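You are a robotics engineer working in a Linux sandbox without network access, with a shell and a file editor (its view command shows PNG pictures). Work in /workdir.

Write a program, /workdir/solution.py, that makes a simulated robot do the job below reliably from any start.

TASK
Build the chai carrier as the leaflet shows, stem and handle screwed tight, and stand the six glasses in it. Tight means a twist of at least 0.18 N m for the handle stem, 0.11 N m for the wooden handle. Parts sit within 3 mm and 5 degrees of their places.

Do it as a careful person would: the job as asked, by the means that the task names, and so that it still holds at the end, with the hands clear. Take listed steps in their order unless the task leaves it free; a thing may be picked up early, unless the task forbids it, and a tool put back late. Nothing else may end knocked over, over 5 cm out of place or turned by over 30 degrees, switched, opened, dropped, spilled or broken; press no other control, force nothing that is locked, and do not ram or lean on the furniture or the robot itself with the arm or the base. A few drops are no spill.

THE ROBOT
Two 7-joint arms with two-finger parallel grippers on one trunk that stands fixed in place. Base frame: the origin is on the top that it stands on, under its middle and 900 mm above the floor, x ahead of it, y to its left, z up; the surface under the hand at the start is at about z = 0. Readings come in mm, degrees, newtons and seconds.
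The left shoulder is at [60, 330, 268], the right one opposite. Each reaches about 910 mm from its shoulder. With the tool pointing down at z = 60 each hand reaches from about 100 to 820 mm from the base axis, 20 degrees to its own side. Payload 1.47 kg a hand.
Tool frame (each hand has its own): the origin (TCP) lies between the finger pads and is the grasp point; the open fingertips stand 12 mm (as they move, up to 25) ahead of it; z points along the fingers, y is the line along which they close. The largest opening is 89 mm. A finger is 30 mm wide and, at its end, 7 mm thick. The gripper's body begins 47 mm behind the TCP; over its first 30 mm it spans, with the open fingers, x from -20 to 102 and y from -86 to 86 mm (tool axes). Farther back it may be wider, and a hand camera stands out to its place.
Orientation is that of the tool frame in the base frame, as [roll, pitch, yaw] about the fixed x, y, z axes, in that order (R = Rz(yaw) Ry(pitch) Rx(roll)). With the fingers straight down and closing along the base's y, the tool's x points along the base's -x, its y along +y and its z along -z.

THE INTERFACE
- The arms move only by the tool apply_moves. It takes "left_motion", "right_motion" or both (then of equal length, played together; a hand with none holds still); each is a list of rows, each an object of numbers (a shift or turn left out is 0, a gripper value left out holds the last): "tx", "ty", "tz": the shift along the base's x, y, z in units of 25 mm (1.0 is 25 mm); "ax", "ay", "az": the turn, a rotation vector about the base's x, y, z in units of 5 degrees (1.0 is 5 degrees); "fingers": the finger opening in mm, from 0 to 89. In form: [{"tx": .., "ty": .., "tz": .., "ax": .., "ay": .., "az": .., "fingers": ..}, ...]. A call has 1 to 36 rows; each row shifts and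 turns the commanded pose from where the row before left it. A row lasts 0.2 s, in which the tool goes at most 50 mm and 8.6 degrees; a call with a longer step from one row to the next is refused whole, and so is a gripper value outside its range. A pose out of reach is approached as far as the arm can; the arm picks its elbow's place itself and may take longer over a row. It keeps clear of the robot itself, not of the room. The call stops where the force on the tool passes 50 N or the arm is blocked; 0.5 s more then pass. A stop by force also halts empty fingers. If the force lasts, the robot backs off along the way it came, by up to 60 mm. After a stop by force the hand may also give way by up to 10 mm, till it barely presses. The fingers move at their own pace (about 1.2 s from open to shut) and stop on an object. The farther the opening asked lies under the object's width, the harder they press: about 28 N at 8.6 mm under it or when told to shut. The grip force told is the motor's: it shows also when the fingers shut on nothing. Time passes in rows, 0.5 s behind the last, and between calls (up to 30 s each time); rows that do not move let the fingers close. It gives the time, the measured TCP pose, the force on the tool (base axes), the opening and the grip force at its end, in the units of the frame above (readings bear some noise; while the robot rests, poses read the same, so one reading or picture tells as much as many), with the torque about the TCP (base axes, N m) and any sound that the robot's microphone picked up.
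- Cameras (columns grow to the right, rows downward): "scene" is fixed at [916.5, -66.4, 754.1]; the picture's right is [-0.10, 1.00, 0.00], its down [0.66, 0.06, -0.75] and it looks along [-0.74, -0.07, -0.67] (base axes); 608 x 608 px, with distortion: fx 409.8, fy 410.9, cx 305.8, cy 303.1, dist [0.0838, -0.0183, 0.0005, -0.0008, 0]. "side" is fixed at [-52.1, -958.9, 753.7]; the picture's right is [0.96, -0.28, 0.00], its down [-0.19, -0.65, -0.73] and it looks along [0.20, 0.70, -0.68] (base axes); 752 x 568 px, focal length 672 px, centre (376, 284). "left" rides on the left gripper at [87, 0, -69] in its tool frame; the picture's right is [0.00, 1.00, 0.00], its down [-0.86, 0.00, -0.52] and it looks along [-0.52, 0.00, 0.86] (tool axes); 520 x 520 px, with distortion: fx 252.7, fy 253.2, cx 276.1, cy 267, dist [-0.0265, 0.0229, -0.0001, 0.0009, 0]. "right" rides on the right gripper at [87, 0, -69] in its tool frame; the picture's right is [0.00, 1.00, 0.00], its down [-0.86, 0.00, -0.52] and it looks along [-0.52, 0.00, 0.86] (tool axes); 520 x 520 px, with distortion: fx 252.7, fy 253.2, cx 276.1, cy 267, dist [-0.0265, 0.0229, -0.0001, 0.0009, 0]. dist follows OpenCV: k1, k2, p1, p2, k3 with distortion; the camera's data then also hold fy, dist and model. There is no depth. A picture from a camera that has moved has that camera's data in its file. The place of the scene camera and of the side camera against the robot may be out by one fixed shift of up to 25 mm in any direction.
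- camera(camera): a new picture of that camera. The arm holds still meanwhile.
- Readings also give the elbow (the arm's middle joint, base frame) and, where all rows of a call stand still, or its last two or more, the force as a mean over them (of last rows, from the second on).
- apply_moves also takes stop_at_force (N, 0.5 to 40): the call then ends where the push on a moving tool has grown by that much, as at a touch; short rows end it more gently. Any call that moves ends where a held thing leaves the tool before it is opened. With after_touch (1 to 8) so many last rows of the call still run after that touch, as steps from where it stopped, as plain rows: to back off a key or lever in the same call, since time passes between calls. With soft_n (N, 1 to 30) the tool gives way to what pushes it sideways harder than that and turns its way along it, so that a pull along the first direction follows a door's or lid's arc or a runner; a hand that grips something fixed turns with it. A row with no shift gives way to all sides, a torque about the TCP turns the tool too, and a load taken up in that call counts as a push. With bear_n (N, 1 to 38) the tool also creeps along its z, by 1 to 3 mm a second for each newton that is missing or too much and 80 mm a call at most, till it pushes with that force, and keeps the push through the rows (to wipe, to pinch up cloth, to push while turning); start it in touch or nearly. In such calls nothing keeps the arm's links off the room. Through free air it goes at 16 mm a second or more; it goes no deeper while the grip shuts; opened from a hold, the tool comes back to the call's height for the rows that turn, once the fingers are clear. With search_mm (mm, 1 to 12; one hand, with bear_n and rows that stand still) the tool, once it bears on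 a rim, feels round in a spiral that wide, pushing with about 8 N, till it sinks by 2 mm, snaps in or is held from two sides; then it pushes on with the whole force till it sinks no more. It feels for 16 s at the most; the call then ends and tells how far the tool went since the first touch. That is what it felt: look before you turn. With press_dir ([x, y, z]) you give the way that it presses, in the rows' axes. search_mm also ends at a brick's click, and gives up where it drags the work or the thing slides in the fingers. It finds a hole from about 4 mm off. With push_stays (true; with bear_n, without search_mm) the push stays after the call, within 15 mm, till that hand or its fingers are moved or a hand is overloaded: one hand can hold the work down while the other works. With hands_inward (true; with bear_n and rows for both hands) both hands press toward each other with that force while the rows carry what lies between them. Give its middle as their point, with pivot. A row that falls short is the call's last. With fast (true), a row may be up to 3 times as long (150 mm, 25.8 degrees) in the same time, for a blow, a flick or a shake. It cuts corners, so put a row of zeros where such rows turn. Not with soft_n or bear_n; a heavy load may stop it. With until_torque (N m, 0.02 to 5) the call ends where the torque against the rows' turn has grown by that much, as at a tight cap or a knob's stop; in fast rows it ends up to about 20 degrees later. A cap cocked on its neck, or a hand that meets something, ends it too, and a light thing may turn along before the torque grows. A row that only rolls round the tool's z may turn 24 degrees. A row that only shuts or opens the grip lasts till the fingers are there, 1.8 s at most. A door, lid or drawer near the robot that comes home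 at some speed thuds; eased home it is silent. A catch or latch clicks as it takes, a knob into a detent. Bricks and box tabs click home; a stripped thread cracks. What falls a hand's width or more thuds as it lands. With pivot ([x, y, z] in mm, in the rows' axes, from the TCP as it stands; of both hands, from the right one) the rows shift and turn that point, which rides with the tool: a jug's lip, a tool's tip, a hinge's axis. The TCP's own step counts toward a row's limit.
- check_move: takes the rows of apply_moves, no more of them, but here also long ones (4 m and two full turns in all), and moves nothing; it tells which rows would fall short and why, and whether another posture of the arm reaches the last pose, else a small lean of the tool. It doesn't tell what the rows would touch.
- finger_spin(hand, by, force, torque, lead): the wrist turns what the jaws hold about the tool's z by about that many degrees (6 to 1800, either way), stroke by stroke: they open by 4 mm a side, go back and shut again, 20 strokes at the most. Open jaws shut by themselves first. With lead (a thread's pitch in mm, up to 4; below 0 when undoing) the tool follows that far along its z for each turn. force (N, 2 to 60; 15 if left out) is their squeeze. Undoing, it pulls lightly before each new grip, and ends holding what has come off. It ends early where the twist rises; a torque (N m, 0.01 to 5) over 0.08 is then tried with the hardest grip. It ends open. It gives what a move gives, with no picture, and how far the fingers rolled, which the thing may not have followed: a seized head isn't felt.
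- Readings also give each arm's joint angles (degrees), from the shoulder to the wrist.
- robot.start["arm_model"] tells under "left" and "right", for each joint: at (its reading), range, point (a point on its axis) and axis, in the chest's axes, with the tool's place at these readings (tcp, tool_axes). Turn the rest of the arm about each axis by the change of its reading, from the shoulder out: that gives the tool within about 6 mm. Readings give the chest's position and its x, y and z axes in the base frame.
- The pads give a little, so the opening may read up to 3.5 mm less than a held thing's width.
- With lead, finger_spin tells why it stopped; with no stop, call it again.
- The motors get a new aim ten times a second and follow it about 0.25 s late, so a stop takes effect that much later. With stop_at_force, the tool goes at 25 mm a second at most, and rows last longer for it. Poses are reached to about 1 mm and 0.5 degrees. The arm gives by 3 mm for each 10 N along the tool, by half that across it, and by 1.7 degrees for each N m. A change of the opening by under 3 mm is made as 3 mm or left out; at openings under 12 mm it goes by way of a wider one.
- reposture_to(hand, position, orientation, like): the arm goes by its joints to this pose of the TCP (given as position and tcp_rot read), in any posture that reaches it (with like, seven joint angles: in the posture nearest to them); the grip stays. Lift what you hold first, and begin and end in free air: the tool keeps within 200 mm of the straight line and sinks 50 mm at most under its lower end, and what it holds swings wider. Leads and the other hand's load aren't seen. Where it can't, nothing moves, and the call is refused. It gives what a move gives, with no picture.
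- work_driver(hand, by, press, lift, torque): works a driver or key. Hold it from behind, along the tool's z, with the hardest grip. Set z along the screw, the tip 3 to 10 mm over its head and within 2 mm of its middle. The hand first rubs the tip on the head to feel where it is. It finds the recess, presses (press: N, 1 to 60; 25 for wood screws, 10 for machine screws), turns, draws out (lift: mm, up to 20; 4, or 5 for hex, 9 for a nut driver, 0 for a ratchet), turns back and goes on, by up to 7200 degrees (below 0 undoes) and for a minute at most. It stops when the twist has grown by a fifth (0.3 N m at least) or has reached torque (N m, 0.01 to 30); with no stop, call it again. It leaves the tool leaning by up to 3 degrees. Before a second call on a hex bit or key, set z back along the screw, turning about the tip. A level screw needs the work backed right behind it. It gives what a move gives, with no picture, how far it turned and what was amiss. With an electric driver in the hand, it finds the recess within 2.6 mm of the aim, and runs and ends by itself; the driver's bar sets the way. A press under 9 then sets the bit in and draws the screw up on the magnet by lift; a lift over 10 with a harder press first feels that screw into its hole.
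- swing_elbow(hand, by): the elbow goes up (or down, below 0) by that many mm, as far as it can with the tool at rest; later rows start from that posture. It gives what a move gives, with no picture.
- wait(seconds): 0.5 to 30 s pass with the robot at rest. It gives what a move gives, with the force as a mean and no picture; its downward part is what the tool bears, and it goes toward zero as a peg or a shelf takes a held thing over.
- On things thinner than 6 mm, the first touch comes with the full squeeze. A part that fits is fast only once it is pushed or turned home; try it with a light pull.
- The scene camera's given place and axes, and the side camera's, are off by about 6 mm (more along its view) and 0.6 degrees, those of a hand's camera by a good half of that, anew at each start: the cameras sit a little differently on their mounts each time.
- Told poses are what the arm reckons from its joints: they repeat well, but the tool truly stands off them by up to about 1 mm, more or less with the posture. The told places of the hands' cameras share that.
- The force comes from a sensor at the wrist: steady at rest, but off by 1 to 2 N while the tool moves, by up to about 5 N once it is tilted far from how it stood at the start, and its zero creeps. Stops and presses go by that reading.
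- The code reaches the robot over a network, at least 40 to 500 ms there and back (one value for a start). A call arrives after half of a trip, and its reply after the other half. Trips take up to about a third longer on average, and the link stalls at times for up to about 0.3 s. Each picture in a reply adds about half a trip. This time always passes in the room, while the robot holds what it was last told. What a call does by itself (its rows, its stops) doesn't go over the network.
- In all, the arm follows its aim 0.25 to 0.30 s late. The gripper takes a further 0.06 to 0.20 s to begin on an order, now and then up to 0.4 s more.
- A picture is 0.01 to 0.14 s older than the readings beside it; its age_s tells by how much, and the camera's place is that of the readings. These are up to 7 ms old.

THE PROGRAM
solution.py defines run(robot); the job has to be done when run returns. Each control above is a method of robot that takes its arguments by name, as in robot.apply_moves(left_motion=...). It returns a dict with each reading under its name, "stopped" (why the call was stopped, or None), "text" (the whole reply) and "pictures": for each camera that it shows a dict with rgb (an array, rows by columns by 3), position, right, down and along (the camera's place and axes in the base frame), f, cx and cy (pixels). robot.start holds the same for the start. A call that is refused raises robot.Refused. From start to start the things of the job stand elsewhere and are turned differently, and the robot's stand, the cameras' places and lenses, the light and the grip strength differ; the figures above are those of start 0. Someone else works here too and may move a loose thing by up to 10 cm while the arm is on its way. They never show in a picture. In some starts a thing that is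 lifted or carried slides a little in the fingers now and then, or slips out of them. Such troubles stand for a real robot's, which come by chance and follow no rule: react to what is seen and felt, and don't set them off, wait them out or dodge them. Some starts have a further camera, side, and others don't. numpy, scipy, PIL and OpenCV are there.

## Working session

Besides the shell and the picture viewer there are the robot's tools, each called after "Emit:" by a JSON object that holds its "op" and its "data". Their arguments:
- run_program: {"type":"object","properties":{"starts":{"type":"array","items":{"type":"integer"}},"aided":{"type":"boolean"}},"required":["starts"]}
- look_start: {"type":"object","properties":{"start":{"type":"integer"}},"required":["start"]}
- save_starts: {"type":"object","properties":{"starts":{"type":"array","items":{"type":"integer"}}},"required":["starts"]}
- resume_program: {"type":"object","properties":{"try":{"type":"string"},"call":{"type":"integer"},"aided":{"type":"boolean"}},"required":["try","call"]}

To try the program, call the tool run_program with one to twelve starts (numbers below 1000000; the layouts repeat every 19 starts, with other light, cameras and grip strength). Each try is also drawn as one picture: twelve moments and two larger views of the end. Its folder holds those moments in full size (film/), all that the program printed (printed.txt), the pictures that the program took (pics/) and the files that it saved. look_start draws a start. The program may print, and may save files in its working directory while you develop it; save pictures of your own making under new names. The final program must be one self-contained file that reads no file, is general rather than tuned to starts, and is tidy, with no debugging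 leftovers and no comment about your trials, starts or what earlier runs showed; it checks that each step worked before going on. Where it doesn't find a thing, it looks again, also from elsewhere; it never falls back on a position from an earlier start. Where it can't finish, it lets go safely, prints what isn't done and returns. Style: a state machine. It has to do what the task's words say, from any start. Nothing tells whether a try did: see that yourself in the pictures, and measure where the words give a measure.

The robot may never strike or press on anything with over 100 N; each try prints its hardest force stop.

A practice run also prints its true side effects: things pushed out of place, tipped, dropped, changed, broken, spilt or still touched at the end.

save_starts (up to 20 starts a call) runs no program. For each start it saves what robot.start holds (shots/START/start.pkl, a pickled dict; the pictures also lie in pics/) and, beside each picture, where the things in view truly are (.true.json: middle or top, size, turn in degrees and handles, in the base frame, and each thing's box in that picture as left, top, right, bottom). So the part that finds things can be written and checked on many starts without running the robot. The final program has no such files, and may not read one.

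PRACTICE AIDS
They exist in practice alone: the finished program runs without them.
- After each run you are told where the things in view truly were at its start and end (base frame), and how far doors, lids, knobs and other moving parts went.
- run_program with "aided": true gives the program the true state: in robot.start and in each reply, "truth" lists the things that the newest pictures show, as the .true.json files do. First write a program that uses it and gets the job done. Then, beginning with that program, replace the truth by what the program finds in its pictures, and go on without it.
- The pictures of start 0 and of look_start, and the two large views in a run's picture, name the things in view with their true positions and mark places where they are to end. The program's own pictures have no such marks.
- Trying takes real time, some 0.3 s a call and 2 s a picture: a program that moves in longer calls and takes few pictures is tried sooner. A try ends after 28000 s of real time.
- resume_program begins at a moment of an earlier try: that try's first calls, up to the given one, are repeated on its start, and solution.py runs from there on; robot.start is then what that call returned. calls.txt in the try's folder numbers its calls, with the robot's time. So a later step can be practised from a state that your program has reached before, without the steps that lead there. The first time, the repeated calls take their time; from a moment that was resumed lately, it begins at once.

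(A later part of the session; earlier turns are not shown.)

```bash
cd /workdir && cat src/b_things.py && sed -n 185,225p runs/066_start441/calls.txt
```

```text
# ---------------------------------------------------------------- the things

# A piece is a rectangle round the z axis, widened by a radius that changes with the height above the thing's foot.
Piece = namedtuple('Piece', 'heights radii material length width', defaults=(None, 0, 0))
SHAPES = {
    'base': [Piece((0, 16), (0, 0), 'teak', 130, 84), Piece((16, 78), (4, 4), 'brass')],
    'rack': [Piece((0, 6), (0, 0), 'pine', 130, 84)],
    'deck': [Piece((56, 62), (0, 0), 'pine', 130, 84)],  # the rack on its pillars, measured from the base's foot
    'pillar': [Piece((10, 50), (7, 7), 'brass'), Piece((50, 60), (4, 4), 'brass'), Piece((0, 10), (4, 4), 'brass')],
    'stem': [Piece((0, 4), (13.5, 13.5), 'brass'), Piece((4, 58), (8.5, 8.5), 'brass'),
             Piece((58, 78), (12, 12), 'brass'), Piece((78, 90), (3.5, 3.5), 'brass')],
    'handle': [Piece((14, 15.6, 19.5, 26.5, 30.4, 32), (.5, 4, 5.5, 5.5, 4, .5), 'teak', 4.5, 34),
               Piece((0, 14), (12, 12), 'brass')],
    'glass': [Piece((0, 85), (20, 29), 'glass')],
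    'brim': [Piece((84, 85), (29, 29), 'veil')],  # what shows best of a glass in the rack
    'rest': [Piece((0, 20), (0, 0), length=45, width=90)],
    'board': [Piece((0, 16), (0, 0), length=32, width=25)],
    'zone': [Piece((0, 100), (75, 75))],
    'column': [Piece((0, 14), (63, 63)), Piece((14, 270), (46, 46))],
    'mast': [Piece((0, 70), (46, 46)), Piece((70, 112), (0, 0), length=62, width=26), Piece((112, 800), (22, 22))],
}
PLATES = 'base', 'rack', 'deck'
CORNERS = np.array([(x, y, 16.) for x in (-118, 118) for y in (-72, 72)])
PADS = np.array([(x, y, 16.) for x in (0, -78, 78) for y in (-44, 44)])
# Where the feet of the parts belong on the base, in the leaflet's order.
SEATS = {'pillar': CORNERS - 10 * UP, 'rack': [56 * UP], 'stem': [62 * UP], 'glass': PADS, 'handle': [140 * UP]}
TWISTS = {'stem': .18, 'handle': .11}  # N m that count as tight
BOARD = 16  # the top of the board that the pillars and the handle come on
# For a thing on its side: how high its middle lies, where that is on its axis, and how far the axis dips.
LYING = {'pillar': (7, 30, 0), 'stem': (12.8, 45, 1.2), 'glass': (24.4, 42.5, -6), 'handle': (10.8, 23, 3)}


def lying(kind, place, direction):
    """The pose of a thing that lies with its middle over the place, its axis this way and its x axis upward."""
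    height, middle, dip = LYING[kind]
    return shift(place[0], place[1], height) @ turn(z=direction + 180) @ turn(y=-90 - dip) @ shift(z=-middle)


def rims(piece, count=24):
    """Points round a piece at each of its heights."""
    ring = circle(count)
    corners = np.clip(ring * (1.5 + 2 * max(piece.radii)), -1, 1) * (piece.length, piece.width, 0)
    return np.concatenate([corners + radius * ring + height * UP for height, radius in zip(piece.heights, piece.radii)])


class Thing:
    def __init__(self, kind, pose, pads=PADS):
        self.kind, self.pose, self.pieces = kind, pose, SHAPES[kind]
        self.pads = pads  # for a plate: where pads or open holes show on it
        self.points = np.concatenate([rims(piece) for piece in self.pieces])
        self.seat = None  # its pose on the base, once it is built in
        self.turned, self.tight = 0., False  # for the parts that are screwed on
        self.taken_back = False  # whether a hand has tried to put it back
        self.helped = 0  # how often room has been made for it

    @property
    def place(self):
        return self.pose[:3, 3]

    @property
    def middle(self):
        return self.place + self.pose[:3, 2] * self.points[:, 2].max() / 2

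    @property
    def core(self):
        """Points along the axis, short of its ends."""
        return self.place + np.outer(np.linspace(.3, 1.7, 9), self.middle - self.place)

    @property
    def upright(self):
        return self.pose[2, 2] > .9

    def likenesses(self, pose):
        """The poses in which the thing looks as it does in this one."""
        round_about = pose[2, 2] > .9 and self.kind not in ('rack', 'handle')
        ends = [pose, pose @ shift(z=60) @ turn(x=180)] if self.kind == 'pillar' and not round_about else [pose]
        return [end @ turn(z=angle) for end in ends for angle in range(0, 360, 15 if round_about else 180)]

    def distance(self, points):
        """How far each point lies outside the thing."""
        x, y, z = np.moveaxis((points - self.place) @ self.pose[:3, :3], -1, 0)
        nearest = np.inf
        for heights, radii, _, length, width in self.pieces:
            flat = box_distance(abs(x) - length, abs(y) - width) - np.interp(z, heights, radii)
            nearest = np.minimum(nearest, box_distance(flat, np.maximum(heights[0] - z, z - heights[-1])))
        return nearest


def box_distance(a, b):
    return np.hypot(np.maximum(a, 0), np.maximum(b, 0)) + np.minimum(np.maximum(a, b), 0)


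class World:
    """What is known of the table: the things on it, and how far out it is free."""

    AMPLE = 50
    OVER_ALL = 340  # a TCP height that clears all that stands on the table

    def __init__(self):
        self.things = []
        self.edge = 400.
        self.leeway = 25  # how far the hand may reach in among the other things behind the edge

    def all(self, kind):
        return [thing for thing in self.things if thing.kind == kind]

    def one(self, kind):
        found = self.all(kind)
        if not found:
            raise Trouble(f'the {kind} was not found')
        return found[0]

    def loose(self, *kinds):
        return [thing for thing in self.things if thing.kind in kinds and thing.seat is None]

    def built(self, kind):
        return [thing for thing in self.all(kind) if thing.seat is not None]

    def open_seats(self, kind):
        """The poses on the base where a part of this kind is still wanted."""
        return [shift(*place) for place in SEATS[kind]
                if all(norm(place - thing.seat[:3, 3]) > 20 for thing in self.built(kind))]

    def due(self):
        """The kind of part that the leaflet asks for next, if any."""
        for kind in SEATS:
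            if self.open_seats(kind) or kind in TWISTS and not self.one(kind).tight:
                return kind
        return None

    def carrier(self):
        return [thing for thing in self.things if thing.kind == 'base' or thing.seat is not None]

    def flats(self):
        return self.all('board') + self.all('base') + self.all('rack')

    def top(self):
        """The plate of the carrier that shows from above."""
        return Thing('deck' if self.built('rack') else 'base', self.one('base').pose,
                     [seat[:3, 3] for seat in self.open_seats('glass')])

    def move(self, thing, pose):
        thing.pose = pose
        if thing.kind == 'base':
            for part in self.things:
                if part.seat is not None:
                    part.pose = pose @ part.seat

    def ground(self, places, kind):
        """Places on the table, raised onto the flat things that stand there and that this kind would show on."""
        heights = np.zeros(places.shape[:-1])
        for flat in self.flats():
            slab = flat.pieces[0]
            if slab.material != SHAPES[kind][0].material:
                top = flat.place[2] + slab.heights[-1]
                heights = np.maximum(heights, top * (flat.distance(places + (top - 1) * UP) < 0))
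        return places + heights[..., None] * UP

    def beyond(self, poses):
        """How far poses lie out among the other things, where only a part that has rolled away can be."""
        return np.maximum(poses[..., 0, 3] - self.edge, 0)

    def room(self, centres, radii, ignore=()):
        """The least gap between each set of balls and the things."""
        gaps = np.full(centres.shape[:-1], 2. * self.AMPLE)
        low = centres[..., 2] - radii < 200 + self.AMPLE
        points, nearest = centres[low], gaps[low]
        for thing in self.things:
            if thing not in ignore:
                near = norm(points - thing.place) < norm(thing.points).max() + 2 * self.AMPLE
                nearest[near] = np.minimum(nearest[near], thing.distance(points[near]))
        gaps[low] = nearest
        return np.minimum((gaps - radii).min(-1), self.AMPLE)

    def margin(self, centres, radii):
        """The least gap to the part of the table behind the parts, where the leaflet and other things stand."""
        x, z = centres[..., 0], centres[..., 2]
        gaps = np.minimum(box_distance(self.edge + 45 - x, z - 290), box_distance(self.edge + 20 - x, z - 45))
        return np.minimum((gaps - radii).min(-1), self.AMPLE)


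185 297.0 s camera
186 298.9 s apply_moves
187 301.3 s apply_moves
188 302.5 s apply_moves
189 304.2 s apply_moves
190 305.6 s apply_moves
191 307.5 s reposture_to
192 309.1 s reposture_to
193 310.7 s reposture_to
194 310.8 s check_move
195 310.9 s camera
196 312.1 s apply_moves
197 313.8 s apply_moves
198 316.6 s apply_moves
199 317.4 s apply_moves
200 320.0 s apply_moves
201 322.5 s apply_moves
202 323.3 s apply_moves
203 324.2 s apply_moves
204 325.0 s apply_moves
205 326.6 s apply_moves
206 327.5 s apply_moves
207 328.3 s apply_moves
208 330.0 s apply_moves
209 331.2 s apply_moves
210 333.5 s apply_moves
211 334.7 s apply_moves
212 334.8 s camera
213 336.8 s apply_moves
214 338.0 s apply_moves
215 339.9 s reposture_to
216 342.5 s reposture_to
217 344.4 s reposture_to
218 349.0 s reposture_to
219 349.2 s check_move
220 349.3 s camera
221 353.3 s reposture_to
222 357.1 s reposture_to
223 357.2 s check_move
224 357.4 s camera
225 358.9 s reposture_to
```

```bash
cd /workdir && cat dev/x_log.py && cat dev/x_thread.py && cat build.sh && cat dev/tr.sh && cat src/d_arm.py
```

```text
# ---- development logging (never in the final file)
import pickle, time, traceback
np.set_printoptions(precision=1,suppress=True,linewidth=200)
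KINDS={'carrier base':'base','glass rack':'rack','brass pillar':'pillar','chai glass':'glass','handle stem':'stem','wooden handle':'handle'}
LOG=open('log.txt','w',buffering=1); J=[None]; N=[0]; TRUTH=[[]]; SEEN={}; T0=time.time()
def log(*a): print('%6.1f'%J[0].arms[0].readings['clock'],*a,file=LOG)
def desc(x):
    if isinstance(x,Thing): return f'{x.kind}{x.middle.round(0)}'
    if isinstance(x,Arm): return x.name
    if isinstance(x,Plan): return f'plan({x.cost:.0f},{x.arm.name},g{x.grip.cost:.0f})'
    if isinstance(x,np.ndarray) and x.shape==(4,4): return f'{x[:3,3]}'
    if isinstance(x,(str,int,float,bool,np.floating,np.bool_)) or x is None: return str(round(x,1) if isinstance(x,float) else x)
    return ''
def trace(cls,name,after=None,before=True):
    f=getattr(cls,name)
    def g(s,*a,**k):
        if before: log(name,*[desc(x) for x in a])
        try: r=f(s,*a,**k)
        except Trouble as t:
            if not getattr(t,'told',0): t.told=1; log('TROUBLE in',name,':',t)
            raise
        if after: after(s,r,*a)
        return r
    setattr(cls,name,g)
for n in 'shift_rack survey clear_site fit_part start_thread screw_tight stand_glass verify recover give_up'.split(): trace(Job,n)
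for n in 'put_back set_aside slide_base roll_out retake slide'.split(): trace(Hands,n)
def true_of(kind,c):
    ts=[t for t in TRUTH[0] if KINDS[t['name']]==kind]
    return min(ts,key=lambda t:norm(t['centre']-c)) if ts else None
def cmp(thing,pose=None):
    th=Thing(thing.kind,thing.pose if pose is None else pose); t=true_of(th.kind,th.middle)
    return '' if not t else f"true-est {t['centre']-th.middle} yaw {t['yaw']} est {heading(th.pose[:,0]):.1f} tilt {t['tilt']}"
trace(Hands,'grasp',lambda s,r,thing,plan: log('  grasped w',plan.arm.opening,'hold',plan.arm.hold[:3,3],'F',plan.arm.read('wrist_force'),'q',plan.arm.posture))
trace(Hands,'insert',lambda s,r,arm,pose,*a: log('  inserted off',(r-pose)[:2,3],'F',arm.read('wrist_force'),'T',arm.readings[arm.name+'_torque']),False)
trace(Hands,'lower',lambda s,r,arm,pose: log('  lowered %.1f'%r,'SLID' if abs(r)>2.5 else '',(arm.pose@arm.hold-pose)[:2,3],'F',arm.read('wrist_force')),False)
trace(Eyes,'follow',lambda s,r,views,thing,*a: log('  follow',desc(thing),'LOST' if r is None else ('moved %s '%(r-thing.pose)[:2,3]+cmp(thing,r)),'score %.2f seen %.2f'%LAST[0][1:]),False)
trace(Eyes,'offset',lambda s,r,views,thing: (r is not None or len(views)==1 or thing.seat is not None) and log('  shows',desc(thing),r is not None,'score %.2f'%LAST[0].score,(LAST[0].pose-thing.pose)[:3,3],cmp(thing)),False)
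def _insp(s,r,a):
    th=Thing(a.load.kind,a.pose@a.hold); t=true_of(th.kind,th.middle)
    d=None if not t else (t['centre']-th.middle)@a.pose[:3,:3]
    log('  inspect',a.hold[:3,3],'w',a.opening,'true-est(tool)',d,'tilt',t and t['tilt'],'est tilt %.1f'%np.degrees(np.arccos(min(1,th.pose[2,2]))),'MISSED' if t and norm(d)>3.5 else '')
trace(Eyes,'inspect',_insp,False)
trace(Hands,'enter',lambda s,r,arm,pose,*a: (r is None or norm((r-pose)[:2,3])>.1 or abs(r-pose).max()>.001) and log('  PECKS',None if r is None else (r-pose)[:2,3]),False)
trace(Eyes,'newcomers',lambda s,r,*a: r and log('  NEWCOMER',desc(s.world.things[-1]),cmp(s.world.things[-1])),False)
trace(Eyes,'find_parts',lambda s,r,*a: log('  parts',r,*[desc(t)+'*'*(t.seat is not None)+'_'*(not t.upright) for t in s.world.things if t.kind in COUNTS]),False)
LAST=[Sighting(np.eye(4),0,0)]; _fit=fit
def fit(*a,**k): LAST[0]=_fit(*a,**k); return LAST[0]
def _look(s,arm):
    r=s.robot.camera(camera=arm.name); d=dict(r['pictures'][arm.name]); TRUTH[0]=[t for t in r.get('truth') or [] if t['name'] in KINDS]
    tag=[f.name for f in traceback.extract_stack() if f.name in('run','roll_out','sweep','circle_base','grasp','carry','inspect','fetch','fit_part','stand_glass')][-1]; tag={'fit_part':'confirm','stand_glass':'confirm'}.get(tag,tag)
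    d.update(truth=r.get('truth'),tool=arm.pose,w=arm.opening,arm=arm.name,load=arm.load and arm.load.kind,hold=arm.hold,mount=arm.mount,
             world=[(t.kind,t.pose,t.seat) for t in s.world.things],clock=arm.readings['clock'])
    pickle.dump(d,open(f'p{N[0]:03d}_{tag}.pkl','wb'))
    if tag not in('sweep','circle_base'): log('  picture',N[0],tag)
    N[0]+=1; return View(r['pictures'][arm.name],arm)
Eyes.look=_look
_call=Arm.call; CALLS=open('moves.txt','w',buffering=1)
def _c(s,control,**k):
    try: r=_call(s,control,**k)
    except Refusal as t: log('  REFUSED',t,s.name,s.posture,'->',np.array(k.get('like',[])),'other',s.other.posture); raise
    R=s.readings; snd=[l for l in R['text'].split('\n') if 'sound' in l or 'heard' in l]
    print('%6.1f'%R['clock'],control,s.name,len(k.get(s.name+'_motion',[])),{x:k[x] for x in k if x in('stop_at_force','until_torque')},s.pose[:3,3],'w',s.opening,'F',s.read('wrist_force'),'T',R[s.name+'_torque'],'q',s.posture,(r or '')[:70],snd or '',file=CALLS)
    if snd or r and not(set(k)&{'stop_at_force','until_torque'}) or r and 'left the' in r: log('  EVENT',control,r,snd,s.pose[:3,3])
    return r
Arm.call=_c
_screw=Hands.screw
def _s(s,arm):
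    p=arm.load; y=heading(p.seat[:,0])
    try: _screw(s,arm)
    finally: log('  screwed',p.kind,'turned %.0f'%p.turned,'yaw %.0f -> %.0f'%(y,heading(p.seat[:,0])),'T',arm.readings[arm.name+'_torque'],'z',arm.pose[2,3])
Hands.screw=_s
def run(robot):
    j=J[0]=Job(robot)
    try: j.run()
    finally: log('END troubles',len(j.troubles),'real %.0f cpu %.0f'%(time.time()-T0,time.process_time())); print('troubles',len(j.troubles))
Job.MOST_TROUBLES=9
_next=Job.next_step
def _n(s):
    if s.arms[0].readings['clock']>2200: s.troubles+=['dev time limit']*9
    return _next(s)
Job.next_step=_n
import pickle
def run(robot):
    st=pickle.load(open('/workdir/shots/0/start.pkl','rb')) if 'arm_model' not in robot.start else {}
    for k in('arm_model','chest position'):
        if k not in robot.start: robot.start[k]=st[k]
    j=Job(robot); w=j.world; arm=j.arms[0]; w.edge=454
    up=arm.aim
    arm.glide(shift(z=-9)@arm.aim,pace=1,stop_at_force=4); touch=arm.aim; print(up[:3,3],touch[:3,3])
    for d,dz in [((0,0),2),((0,0),3),((0,0),4.5),((.4,.2),2),((.8,.4),2),((-.4,-.2),2),((-.2,.4),2),((.2,-.4),2),((1.2,.6),2)]:
        q=shift(*d,-dz)@touch
        arm.move(shift(*d,1)@touch,q,pace=1); down=arm.force; z=arm.pose[2,3]
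        arm.move(shift(*d,2)@touch,pace=1.5); print(d,dz,'down',down,z,'pull',arm.force,arm.pose[2,3])
        if arm.push<-2: break
#!/bin/bash
# build.sh [extra dev files]: concatenates the parts into solution.py
cd /workdir; cat src/*.py "$@" > solution.py; python -m pyflakes solution.py 2>/dev/null; wc -l solution.py
#!/bin/bash
# tr.sh RUN: the events of each start
for d in $(ls -d /workdir/runs/$1_* | sort -V); do echo "== $(basename $d)"; grep "RESULT\|TROUBLE\|NEWCOMER\|EVENT\|END\|ORACLE\|SLID\|PECKS\|MISSED\|screwed\|set_aside\|roll_out\|DROP\|retake\|ODD\|slide rack\|slide_base\|put_back\|parts False" $d/log.txt | cut -c1-${2:-150}; echo "   refusals: $(grep -c REFUSED $d/log.txt)"; done
# ---------------------------------------------------------------- moving an arm

Station = namedtuple('Station', 'cost pose hover posture')
Station.__doc__ = 'A tool pose that is reached straight down from a hover pose, held in this posture.'


class Arm(Chain):
    PARK = np.array([-88., -30, 0, 125, 0, 85, 0])
    TRAVEL_GAPS = 25, 10, 4  # kept between stations, in the order of clearance()

    def __init__(self, robot, name, readings, world):
        super().__init__(robot.start['arm_model'][name], np.array(robot.start['chest position']))
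        self.robot, self.name, self.readings, self.world = robot, name, readings, world
        self.aim = self.pose  # the commanded pose, which is steadier than the measured one
        self.load = self.grip = None
        self.hold = np.eye(4)  # the load's pose in the tool frame
        self.mount = np.eye(4)  # how the camera sits against its told place
        self.other = None
        self.barred = []  # postures that the hand did not get to or down from
        self.random = np.random.default_rng(0)
        self.trunk = [Thing('mast', shift())]
        self.trunk += [Thing('column', shift(self.shoulder[0], side * self.shoulder[1])) for side in (-1, 1)]

    def read(self, name):
        return np.array(self.readings[f'{self.name}_{name}'], float)

    @property
    def pose(self):
        pose = shift(*self.read('position'))
        pose[:3, :3] = Rotation.from_euler('xyz', self.read('tcp_rot'), degrees=True).as_matrix()
        return pose

    @property
    def posture(self):
        return self.read('joint angles')

    @property
    def opening(self):
        return float(self.read('gripper_width'))

    @property
    def torque(self):
        return self.read('torque')

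    @property
    def force(self):
        return self.read('wrist_force')

    @property
    def push(self):
        """The upward force on the tool."""
        return self.force[2]

    def holds(self):
        """Whether the fingers are still on the load."""
        return abs(self.opening - self.grip.width) < 5

    # Planning

    def bulk(self, opening, load=None, hold=None):
        """The balls of the hand and of what it holds."""
        balls = hand_balls(opening)
        if load is None:
            return balls
        return np.r_[balls, np.c_[apply(hold, load.points), np.zeros(len(load.points))]]

    def clearance(self, postures, bulk, ignore, partner=PARK):
        """For each posture the gaps to the things and the table, to the far clutter, and to the robot itself.

        The last is what is left over after the distances that the robot insists on. Partner is the other arm's posture.
        """
        own, moving = self.balls(postures), self.links >= 4
        centres = np.concatenate([own[:, moving], apply(self.poses(postures), bulk[:, :3])], 1)
        radii = np.r_[self.radii[moving], bulk[:, 3]]
        room = np.minimum(self.world.room(centres, radii, ignore), (centres[..., 2] - radii).min(1))
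        body = [(part.distance(centres) - radii - (38 if part.kind == 'column' else 14) * (radii > 0)).min(1) - 1
                for part in self.trunk]
        inner, fore, outer = self.links <= 1, (self.links == 3) | (self.links == 4), self.links >= 2
        keep = np.r_[np.where(self.links[moving] == 4, 36, 20), np.full(len(bulk), 20)]
        body.append(ball_gap(centres, radii + keep, own[:, inner], self.radii[inner]))
        hand = np.r_[np.zeros(moving.sum(), bool), bulk[:, 2] > -145]
        body.append(ball_gap(centres[:, hand], radii[hand] + 14, own[:, fore], self.radii[fore]))
        other, other_hand = self.other, hand_balls(self.other.opening)
        others = np.concatenate([other.balls(partner[None]), apply(other.poses(partner[None]), other_hand[:, :3])], 1)
        body.append(ball_gap(np.concatenate([centres, own[:, outer]], 1), np.r_[radii, self.radii[outer]] + 48,
                             others, np.r_[other.radii, other_hand[:, 3]]))
        return np.c_[room, self.world.margin(centres, radii), np.min(body, 0)]

    def berth(self, thing):
        """The shift that takes a thing well off the arms' columns before it is lifted past them."""
        ways = np.concatenate([apply(thing.pose, thing.points) - column.place for column in self.trunk[1:]])[:, :2]
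        way = ways[norm(ways).argmin()]
        return shift(*way * max(0, 92 / norm(way) - 1))

    def stations(self, poses, costs, bulk, ignore, height):
        """The stations for those poses that can be reached from the hover height, cheapest first."""
        poses, shares = np.array(poses), np.array([0, .06, .15, .27, .4, .6, .8, 1])
        lines, beyond = np.repeat(poses[:, None], len(shares), 1), self.world.beyond(poses)
        lines[..., 2, 3] += np.outer(np.maximum(np.where(beyond, World.OVER_ALL, height) - poses[:, 2, 3], 0), shares)
        hand, leeway = bulk[bulk[:, 3] > 0], self.world.leeway
        centres, radii = apply(lines, hand[:, :3]), 1.15 * hand[:, 3]
        room = self.world.room(centres, radii, ignore).min(1)
        margin = self.world.margin(centres, radii).min(1) + beyond
        costs = costs + 120 / (2 + np.maximum(room, 0)) + .5 * np.maximum(0, 20 - margin) + 2 * np.maximum(0, -margin)
        index = np.flatnonzero((room > 1) & (margin > -leeway) & ((centres[:, 0, :, 2] - radii).min(1) > .5))
        if not len(index):
            return []
        seeds = self.seeds(poses[index])
        index = np.repeat(index, seeds.shape[1])
        postures, extra = seeds.reshape(-1, 7), np.zeros(len(index))
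        for level in (0, 2, 4, 5, 6, 7):
            before = postures
            postures, good = self.solve(lines[index, level], before, 6 if level else 30)
            if level:
                good &= abs(postures - before).max(1) < 30
            index, postures, extra = index[good], postures[good], extra[good]
            if not len(index):
                return []
            _, margin, body = self.clearance(postures, bulk, ignore).T
            wrist = self.world.room(self.balls(postures), self.radii, ignore)
            extra = np.maximum(extra, self.strain(postures) + np.maximum(0, 12 - body) + 8 * np.maximum(0, -body))
            good = (body > -12) & (wrist > 10) & (margin + beyond[index] > -leeway) & (postures[:, 5] > 0)
            index, postures, extra = index[good], postures[good], extra[good]
            if not len(index):
                return []
        failures = sum((abs(postures - posture).max(1) < 12 for posture in self.barred), np.zeros(len(index)))
        total = costs[index] + extra + 150 * failures + .01 * abs(postures - self.posture).sum(1)
        best = {}
        for row in sorted(np.flatnonzero(failures < 2), key=total.item):
            best.setdefault(index[row], Station(total[row], poses[index[row]], lines[index[row], -1], postures[row]))
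        return list(best.values())

    def route(self, goal, detour):
        """Postures that lead to the goal by straight, clear joint moves."""
        bulk, ignore = self.bulk(self.opening, self.load, self.hold), [self.load]
        ends = np.array([self.posture, goal])
        least = np.minimum(self.TRAVEL_GAPS, self.clearance(ends, bulk, ignore, self.other.posture).min(0) - 2)

        def clear(postures):
            return (self.clearance(postures, bulk, ignore, self.other.posture) > least).all(1)

        tucked = np.array([(swing, *shape, roll) for swing in np.linspace(*ends[:, 0], 3) for roll in ends[:, 6]
                           for shape in ((-30, 0, 125, 0, 85), (-60, 0, 150, 0, 90), (-10, 0, 100, 0, 90))])
        mix = self.random.dirichlet((.6, .6, .5), 200)
        mix = mix[:, :2] @ ends + mix[:, 2:] * self.random.choice(tucked, 200)
        mix += self.random.normal(size=mix.shape) * self.random.random((200, 1)) * (25, 15, 15, 20, 25, 25, 50)
        mix = np.clip(mix, self.low + 8, self.high - 8)
        tucked, mix = tucked[clear(tucked)], mix[clear(mix)]
        nodes = np.r_[ends, tucked, mix]
        spans = norm((nodes[:, None] - nodes) * (1, 1, 1, 1, .6, .6, .25))
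        lengths = spans + 15 + 50 * (np.arange(len(nodes)) >= len(nodes) - len(mix))
        lengths[:2, :2] *= not detour
        passed = set()
        for _ in range(400):
            lead = dijkstra(lengths, indices=1, return_predecessors=True)[1]
            path = [0]
            while lead[path[-1]] >= 0:
                path.append(lead[path[-1]])
            if len(path) == 1:
                break
            for a, b in zip(path, path[1:]):
                if (a, b) not in passed and not all(clear(np.linspace(nodes[a], nodes[b], count)).all()
                                                    for count in (9, 8 + int(spans[a, b] / 2))):
                    lengths[a, b] = lengths[b, a] = 0
                    break
                passed.add((a, b))
            else:
                return nodes[path]
        raise Refusal(f'no free way for the {self.name} arm')

    def roll_room(self, sense):
        """How far the tool can roll from here: clockwise from above, or against it for a negative sense."""
        posture, bulk = self.posture[None], self.bulk(44)
        for angle in range(0, 360, 15):
            after, good = self.solve((self.aim @ turn(z=sense * (angle + 15)))[None], posture, 4)
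            room, _, body = self.clearance(after, bulk, self.world.carrier())[0]
            if not good[0] or abs(after - posture).max() > 30 or room < 10 or body < -4:
                return angle
            posture = after
        return 360

    # Acting

    def call(self, control, **arguments):
        """Calls a control of the robot; returns why it stopped early, if it did."""
        try:
            reply = getattr(self.robot, control)(**arguments)
        except self.robot.Refused as refusal:
            raise Refusal(f'{control} was refused: {refusal}')
        self.readings.update(reply)
        return reply['stopped']

    def park(self):
        if abs(self.PARK - self.posture).max() > 10:
            self.travel(self.PARK)

    def travel(self, goal, pose=None):
        """Goes through free air to a posture, by another way if the robot refuses one."""
        for refusals in range(5):
            path = self.route(goal, detour=refusals > 0)
            steps = np.concatenate([np.linspace(a, b, 2 + int(abs(b - a)[:7 if self.load else 6].max() / 70))[1:]
                                    for a, b in zip(path, path[1:])])
            poses = self.poses(steps)
            if pose is not None:
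                poses[-1] = pose
            try:
                for posture, aim in zip(steps, poses):
                    self.reposture(posture, aim)
                return
            except Refusal:
                continue
        raise Refusal(f'the robot refuses every way for the {self.name} arm')

    def reposture(self, posture, pose):
        stopped = self.call('reposture_to', hand=self.name, position=pose[:3, 3].tolist(),
                            orientation=roll_pitch_yaw(pose).tolist(), like=posture.tolist())
        self.aim = self.pose if stopped else pose
        if stopped:
            raise Trouble(stopped)

    def rows(self, steps, pace, twist):
        """Rows through the steps, which are poses or finger openings, at so many mm and degrees a row."""
        rows, last = [], self.aim
        for step in steps:
            if np.isscalar(step):
                rows.append({'fingers': float(step)})
                continue
            spin = Rotation.from_matrix(step[:3, :3] @ last[:3, :3].T).as_rotvec(degrees=True)
            way = (step - last)[:3, 3]
            count = 1 + int(max(norm(way) / pace, norm(spin) / twist) - .01)
            values = np.r_[way / 25, spin / 5] / count
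            rows += [dict(zip(('tx', 'ty', 'tz', 'ax', 'ay', 'az'), values.tolist()))] * count
            last = step
        return rows, last

    def reaches(self, pose):
        reply = self.robot.check_move(**{f'{self.name}_motion': self.rows([pose], 30, 8)[0]})
        return 'fall short' not in reply['text']

    def glide(self, *steps, pace=30, twist=8, **options):
        """Moves the tool along straight lines; returns why it stopped early, if it did."""
        rows, goal = self.rows(steps, pace, twist)
        if self.world.beyond(goal) and goal is not self.aim:
            options = options or {'stop_at_force': 5}
        for first in range(0, len(rows), 36):
            stopped = self.call('apply_moves', **{f'{self.name}_motion': rows[first:first + 36]}, **options)
            if stopped:
                break
        astray = norm((self.pose - goal)[:3, 3]) > 6
        self.aim = self.pose if stopped or astray else goal
        return stopped or ('the arm fell short' if astray else None)

    def move(self, *steps, **options):
        stopped = self.glide(*steps, **options)
        if stopped:
            raise Trouble(stopped)

    def rise(self, height, **options):
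        """Goes straight up to at least this height, and out from among the other things."""
        height = World.OVER_ALL if self.world.beyond(self.aim) else height
        if height > self.aim[2, 3]:
            self.move(shift(z=height - self.aim[2, 3]) @ self.aim, **options)


def rolled(pose, angle, lead=0.):
    """Poses that roll a tool clockwise from above, sinking by the lead for each full turn."""
    return [pose @ turn(z=part) @ shift(z=lead * part / 360) for part in np.linspace(0, angle, 4)[1:]]


def ball_gap(centres, radii, others, other_radii):
    squares = (centres ** 2).sum(-1)[:, :, None] + (others ** 2).sum(-1)[:, None] - 2 * centres @ others.swapaxes(1, 2)
    return (np.sqrt(np.maximum(squares, 0)) - radii[:, None] - other_radii).min((1, 2))
```

```bash
cd /workdir && ./build.sh dev/x_log.py && cat runs/066_start441/printed.txt | head -20
```

```text
1896 solution.py
Not done: pillar (1), rack (1), stem (1), glass (6), handle (1), tightening the stem, tightening the handle
Last troubles: the carrier is not where it was; the carrier is not where it was; the pillar does not show in its seat
```

Emit:
{"op": "run_program", "data": {"starts": [441], "aided": true}}

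```text
start 441: the program ran to its end; ended at 793 s after 471 calls; force stops 0; side effects: none; picture: runs/067_start441/film.png
truly, at the start (base frame, mm): carrier base middle [200.0, -84.0, 39.0], turned 89.0 degrees; glass rack middle [246.0, -407.0, 23.0], turned -92.0 degrees; brass pillar middle [429.0, -280.0, 36.0], turned 90.0 degrees; brass pillar middle [429.0, -320.0, 36.0], turned 90.0 degrees; brass pillar middle [429.0, -360.0, 36.0], turned 90.0 degrees; brass pillar middle [429.0, -400.0, 36.0], turned 90.0 degrees; chai glass middle [150.0, 235.0, 43.0], turned -39.0 degrees; chai glass middle [194.0, 102.0, 43.0], turned 174.0 degrees; chai glass middle [289.0, 99.0, 43.0], turned -74.0 degrees; chai glass middle [408.0, -1.0, 43.0], turned 105.0 degrees; chai glass middle [422.0, 258.0, 43.0], turned 98.0 degrees; chai glass middle [248.0, 209.0, 43.0], turned 36.0 degrees; handle stem middle [393.0, -100.0, 13.0], turned 68.0 degrees; wooden handle middle [429.0, -452.0, 32.0], turned 0.0 degrees; leaflet middle [604.0, 50.0, 133.0], turned -89.0 degrees; parts board middle [429.0, -370.0, 12.0], turned -90.0 degrees
truly, at the end (base frame, mm): carrier base middle [199.0, -86.0, 39.0], turned 89.0 degrees; glass rack middle [199.0, -86.0, 59.0], turned 89.0 degrees; brass pillar middle [274.0, 30.0, 36.0], turned 80.0 degrees; brass pillar middle [130.0, 33.0, 36.0], turned 34.0 degrees; brass pillar middle [268.0, -206.0, 36.0], turned 128.0 degrees; brass pillar middle [124.0, -202.0, 36.0], turned -94.0 degrees; chai glass middle [158.0, -7.0, 59.0], turned 64.0 degrees; chai glass middle [244.0, -87.0, 59.0], turned 129.0 degrees; chai glass middle [155.0, -85.0, 59.0], turned -140.0 degrees; chai glass middle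 [245.0, -9.0, 59.0], turned 154.0 degrees; chai glass middle [153.0, -163.0, 59.0], turned 27.0 degrees; chai glass middle [241.0, -165.0, 59.0], turned 2.0 degrees; handle stem middle [199.0, -86.0, 107.0], turned 119.0 degrees; wooden handle middle [199.0, -86.0, 156.0], turned -91.0 degrees
The chai carrier is built and the six glasses stand in it.
troubles 0
```

```bash
cd /workdir && grep -n -i -A14 "grasp rack" runs/067_start441/log.txt | cut -c1-220; sed -n 194,214p runs/067_start441/moves.txt | cut -c1-200; diff <(cut -d' ' -f1,4 runs/067_start441/calls.txt | head -215) <(cut -d' ' -f1,4 runs/066_start441/calls.txt | head -215) | head -20
```

```text
77: 274.1 grasp rack[ 245. -408.   23.] plan(48,right,g12)
78- 280.0   picture 32 grasp
79- 280.0   follow rack[ 245. -408.   23.] moved [0.1 0.7] true-est [ 1.1 -0.2  0. ] yaw -92.0 est 87.6 tilt 0 score 0.67 seen 0.83
80- 285.8   grasped w 42.0 hold [-78.    0.   13.7] F [-0.2 -0.7 -0.5] q [-40.3 -19.3  -0.2 175.2  -0.1  24.2  51.9]
81- 294.1   picture 33 inspect
82- 294.1   inspect [-81.5  -0.1   8.4] w 42.0 true-est(tool) [ 3.6  0.  10.3] tilt 3 est tilt 4.9 MISSED
83- 299.8   lowered 7.5 SLID [ 0.2 -0. ] F [-0.4 -0.2 -0.2]
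84- 306.6   PECKS [ 0.4 -1.6]
85- 314.1   PECKS [0. 0.]
86- 314.1   inserted off [ 0.4 -1.6] F [-0.3 -0.7 -1. ] T [0.06, -0.01, 0.01]
87- 318.4   picture 34 confirm
88- 318.4   follow deck[199. -86.  31.] moved [0.  0.2]  score 0.55 seen 0.79
89- 318.4   shows rack[199. -86.  59.] True score 0.49 [0.2 0.1 0.3] true-est [ 0.9  1.5 -0. ] yaw 89.0 est -91.3 tilt 0
90- 318.4 start_thread
91- 318.4 grasp stem[ 380. -120.   45.] plan(10,right,g0)
 432.7 apply_moves right 5 {} [242.2 -87.4 141.2] w 57.1 F [ 0.  -0.1 -1.2] T [0.02, 0.02, 0.01] q [ 51.  -26.1   2.2 157.1   1.1  49.   38.7]  
 434.3 apply_moves right 5 {'stop_at_force': 3} [242.7 -87.7 116.6] w 57.1 F [ 0.3 -0.6 -1.2] T [0.09, 0.05, 0.01] q [ 50.7 -22.6   2.5 159.1   1.1  43.6  38.6]  
 437.8 apply_moves right 15 {'stop_at_force': 3} [243.  -87.3  93.1] w 57.1 F [ 0.  -0.4 -0.1] T [0.03, -0.05, 0.0] q [ 50.5 -18.6   2.9 160.6   1.1  38.   38.7] stopped in row 14 (right hand): the fo
 439.6 apply_moves right 4 {} [242.6 -87.9 116.6] w 69.2 F [-0.1 -0.3 -0.8] T [0.03, -0.01, 0.0] q [ 50.4 -22.8   2.9 159.2   1.3  43.5  38.5]  
 441.2 apply_moves right 4 {} [242.5 -88.2 235.5] w 69.2 F [ 0.  -0.1 -0.4] T [0.02, 0.0, 0.0] q [ 49.5 -33.8   2.9 146.1   1.8  67.7  37.6]  
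 443.2 apply_moves left 1 {} [ 70.7 652.7 348. ] w 68.9 F [ 0.2  0.3 -0.6] T [-0.03, 0.05, 0.01] q [-84.8 -30.   -2.4 125.1  -1.2  84.9   1.1]  
 445.4 reposture_to right 0 {} [ 362.3 -425.   292.3] w 69.2 F [-0.3 -0.3 -0.6] T [0.03, -0.02, -0.01] q [-18.9 -31.9   0.9 135.5   0.9  76.4  18.6]  
 447.5 reposture_to right 0 {} [  70.9 -652.8  348.9] w 69.2 F [ 0.1 -0.1 -0.6] T [0.01, 0.01, 0.0] q [-85.  -29.9  -2.4 124.8  -0.8  85.1   1. ]  
 450.4 reposture_to left 0 {} [365.6 450.1 291.7] w 68.9 F [ 0.1  0.2 -0.5] T [-0.02, 0.04, -0.01] q [-19.3 -29.4  -1.7 133.9  -0.9  75.6 -25.6]  
 453.3 reposture_to left 0 {} [289.5 100.4 234.8] w 68.9 F [ 0.1  0.2 -0.3] T [-0.01, 0.04, 0.0] q [ 44.2 -29.    0.8 142.9   0.2  66.  -53. ]  
 455.4 apply_moves left 5 {} [289.7 100.  119.1] w 68.9 F [ 0.2  0.2 -0.1] T [-0.01, 0.05, 0.0] q [ 44.8 -18.2   0.1 155.    0.4  43.2 -57.8]  
 457.8 apply_moves left 9 {'stop_at_force': 7} [289.4 100.   76.6] w 68.9 F [ 0.   0.2 -0.5] T [0.0, 0.03, 0.01] q [ 44.7 -11.2   0.3 157.5   0.5  33.7 -57.9]  
 459.8 apply_moves left 1 {} [289.4 100.   76.8] w 56.4 F [ 0.   0.3 -0.2] T [-0.02, 0.04, 0.01] q [ 44.7 -11.3   0.3 157.5   0.5  33.7 -57.9]  
 461.4 apply_moves left 5 {} [289.3 100.3  96.3] w 56.4 F [ 0.2  0.3 -1.3] T [-0.01, 0.05, 0.01] q [ 44.6 -14.7   0.4 156.6   0.5  38.2 -57.8]  
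 463.2 apply_moves left 5 {} [289.1 100.3 234.7] w 56.4 F [ 0.3  0.1 -1.4] T [0.01, 0.06, -0.01] q [ 44.2 -28.9   0.6 142.9   0.6  66.1 -57.9]  
 464.5 reposture_to left 0 {} [218.5  48.8 348.4] w 56.4 F [-0.2  0.4 -1.1] T [-0.04, -0.01, 0.0] q [ 59.1 -30.1   1.1 125.1   0.5  85.  -58.4]  
 466.0 reposture_to left 0 {} [154.5 -85.  234. ] w 55.6 F [ 0.4  0.2 -1.6] T [-0.01, 0.08, 0.01] q [ 70.7  -8.6   6.2 125.2   0.9  63.2 -89.9]  
 468.8 apply_moves left 5 {} [155.8 -83.1 141. ] w 55.6 F [-0.1  0.4 -1.3] T [-0.04, 0.0, 0.0] q [ 69.8  -1.8   7.1 134.4   0.2  47.3 -89.4]  
 470.5 apply_moves left 5 {'stop_at_force': 3} [155.7 -83.  116.3] w 55.6 F [ 0.   0.3 -1.8] T [-0.02, 0.0, 0.02] q [ 69.6   0.9   7.4 136.   -0.3  43.1 -89. ]  
 474.4 apply_moves left 15 {'stop_at_force': 3} [156.  -83.4  88.4] w 55.6 F [0.2 0.4 0.1] T [0.0, 0.05, 0.01] q [ 69.4   4.5   7.6 137.2  -1.1  38.2 -88.4] stopped in row 15 (left hand): the force on
 476.2 apply_moves left 4 {} [155.9 -83.5 112.5] w 69.2 F [ 0.2  0.5 -0.5] T [-0.05, 0.06, 0.0] q [ 69.1   1.4   7.9 136.2  -0.4  42.3 -88.9]  
88,90c88,90
< 88 check_move
< 89 camera
< 90 apply_moves
---
> 88 reposture_to
> 89 check_move
> 90 camera
98c98
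< 98 camera
---
> 98 apply_moves
100,105c100,105
< 100 reposture_to
< 101 check_move
< 102 camera
< 103 apply_moves
< 104 apply_moves
< 105 apply_moves
---
```

```bash
cd /workdir && cat > solution.py <<'E'
def run(robot):
    s=robot.start
    print({k:s[k] for k in ('clock','right_position','right_tcp_rot','right_wrist_force','right_torque','right_gripper_width')})
    r=robot.camera(camera='side' ) if 0 else robot.camera(camera='scene')
    for t in r['truth']:
        if t['name'] in('glass rack','carrier base','brass pillar'): print(t['name'],t['centre'],t['yaw'],t['tilt'])
    robot.camera(camera='right')
E
```

```text
(no output)
```

Emit:
{"op": "resume_program", "data": {"try": "066_start441", "call": 195, "aided": true}}

```text
start 441: the program ran to its end; ended at 311 s after 2 calls; force stops 0; side effects: cc plate is still touched; picture: runs/068_start441/film.png
truly, at the start (base frame, mm): carrier base middle [200.0, -84.0, 39.0], turned 89.0 degrees; glass rack middle [246.0, -407.0, 23.0], turned -92.0 degrees; brass pillar middle [429.0, -280.0, 36.0], turned 90.0 degrees; brass pillar middle [429.0, -320.0, 36.0], turned 90.0 degrees; brass pillar middle [429.0, -360.0, 36.0], turned 90.0 degrees; brass pillar middle [429.0, -400.0, 36.0], turned 90.0 degrees; chai glass middle [150.0, 235.0, 43.0], turned -39.0 degrees; chai glass middle [194.0, 102.0, 43.0], turned 174.0 degrees; chai glass middle [289.0, 99.0, 43.0], turned -74.0 degrees; chai glass middle [408.0, -1.0, 43.0], turned 105.0 degrees; chai glass middle [422.0, 258.0, 43.0], turned 98.0 degrees; chai glass middle [248.0, 209.0, 43.0], turned 36.0 degrees; handle stem middle [393.0, -100.0, 13.0], turned 68.0 degrees; wooden handle middle [429.0, -452.0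, 32.0], turned 0.0 degrees; leaflet middle [604.0, 50.0, 133.0], turned -89.0 degrees; parts board middle [429.0, -370.0, 12.0], turned -90.0 degrees
truly, at the end (base frame, mm): carrier base middle [199.0, -85.0, 39.0], turned 89.0 degrees; glass rack middle [198.0, -86.0, 159.0], turned 89.0 degrees; brass pillar middle [273.0, 31.0, 36.0], turned 43.0 degrees; brass pillar middle [129.0, 34.0, 36.0], turned -172.0 degrees; brass pillar middle [268.0, -204.0, 36.0], turned 173.0 degrees; brass pillar middle [124.0, -202.0, 36.0], turned -104.0 degrees; chai glass middle [150.0, 235.0, 43.0], turned -39.0 degrees; chai glass middle [194.0, 102.0, 43.0], turned 174.0 degrees; chai glass middle [289.0, 99.0, 43.0], turned -74.0 degrees; chai glass middle [408.0, -1.0, 43.0], turned 105.0 degrees; chai glass middle [422.0, 258.0, 43.0], turned 98.0 degrees; chai glass middle [248.0, 209.0, 43.0], turned 36.0 degrees; handle stem middle [381.0, -120.0, 45.0], turned 166.0 degrees; wooden handle middle [428.0, -452.0, 32.0], turned 1.0 degrees; leaflet middle [604.0, 50.0, 133.0], turned -89.0 degrees; plate rest middle [245.0, -407.0, 10.0], turned -92.0 degrees
{'clock': 310.9, 'right_position': [200.1, -8.3, 169.6], 'right_tcp_rot': [-180.0, -0.1, 88.8], 'right_wrist_force': [-0.6, -0.1, -1.9], 'right_torque': [0.09, -0.09, 0.01], 'right_gripper_width': 42.0}
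carrier base [199.0, -85.0, 39.0] 89.0 0
glass rack [199.0, -86.0, 159.0] 89.0 0
brass pillar [273.0, 31.0, 36.0] 43.0 0
brass pillar [129.0, 34.0, 36.0] -172.0 0
brass pillar [268.0, -204.0, 36.0] 173.0 0
brass pillar [124.0, -202.0, 36.0] -104.0 0
```

Emit:
{"op": "resume_program", "data": {"try": "066_start441", "call": 209, "aided": true}}

```text
start 441: the program ran to its end; ended at 332 s after 2 calls; force stops 0; side effects: cc plate is still touched; picture: runs/069_start441/film.png
truly, at the start (base frame, mm): carrier base middle [200.0, -84.0, 39.0], turned 89.0 degrees; glass rack middle [246.0, -407.0, 23.0], turned -92.0 degrees; brass pillar middle [429.0, -280.0, 36.0], turned 90.0 degrees; brass pillar middle [429.0, -320.0, 36.0], turned 90.0 degrees; brass pillar middle [429.0, -360.0, 36.0], turned 90.0 degrees; brass pillar middle [429.0, -400.0, 36.0], turned 90.0 degrees; chai glass middle [150.0, 235.0, 43.0], turned -39.0 degrees; chai glass middle [194.0, 102.0, 43.0], turned 174.0 degrees; chai glass middle [289.0, 99.0, 43.0], turned -74.0 degrees; chai glass middle [408.0, -1.0, 43.0], turned 105.0 degrees; chai glass middle [422.0, 258.0, 43.0], turned 98.0 degrees; chai glass middle [248.0, 209.0, 43.0], turned 36.0 degrees; handle stem middle [393.0, -100.0, 13.0], turned 68.0 degrees; wooden handle middle [429.0, -452.0, 32.0], turned 0.0 degrees; leaflet middle [604.0, 50.0, 133.0], turned -89.0 degrees; parts board middle [429.0, -370.0, 12.0], turned -90.0 degrees
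truly, at the end (base frame, mm): carrier base middle [199.0, -84.0, 39.0], turned 89.0 degrees; glass rack middle [200.0, -84.0, 64.0], turned 88.0 degrees; brass pillar middle [274.0, 32.0, 36.0], turned 43.0 degrees; brass pillar middle [129.0, 35.0, 36.0], turned -172.0 degrees; brass pillar middle [268.0, -204.0, 36.0], turned 173.0 degrees; brass pillar middle [124.0, -200.0, 36.0], turned -103.0 degrees; chai glass middle [150.0, 235.0, 43.0], turned -39.0 degrees; chai glass middle [194.0, 102.0, 43.0], turned 174.0 degrees; chai glass middle [289.0, 99.0, 43.0], turned -74.0 degrees; chai glass middle [408.0, -1.0, 43.0], turned 105.0 degrees; chai glass middle [422.0, 258.0, 43.0], turned 98.0 degrees; chai glass middle [248.0, 209.0, 43.0], turned 36.0 degrees; handle stem middle [381.0, -120.0, 45.0], turned 166.0 degrees; wooden handle middle [428.0, -452.0, 32.0], turned 1.0 degrees; leaflet middle [604.0, 50.0, 133.0], turned -89.0 degrees; plate rest middle [245.0, -407.0, 10.0], turned -92.0 degrees
{'clock': 331.2, 'right_position': [202.9, -6.7, 76.9], 'right_tcp_rot': [-177.9, -3.8, 88.0], 'right_wrist_force': [-0.8, -2.2, 3.8], 'right_torque': [-0.14, 0.17, 0.0], 'right_gripper_width': 42.0}
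carrier base [199.0, -84.0, 39.0] 89.0 0
glass rack [200.0, -84.0, 64.0] 88.0 2
brass pillar [274.0, 32.0, 36.0] 43.0 2
brass pillar [129.0, 35.0, 36.0] -172.0 0
brass pillar [268.0, -204.0, 36.0] 173.0 0
brass pillar [124.0, -200.0, 36.0] -103.0 1
```

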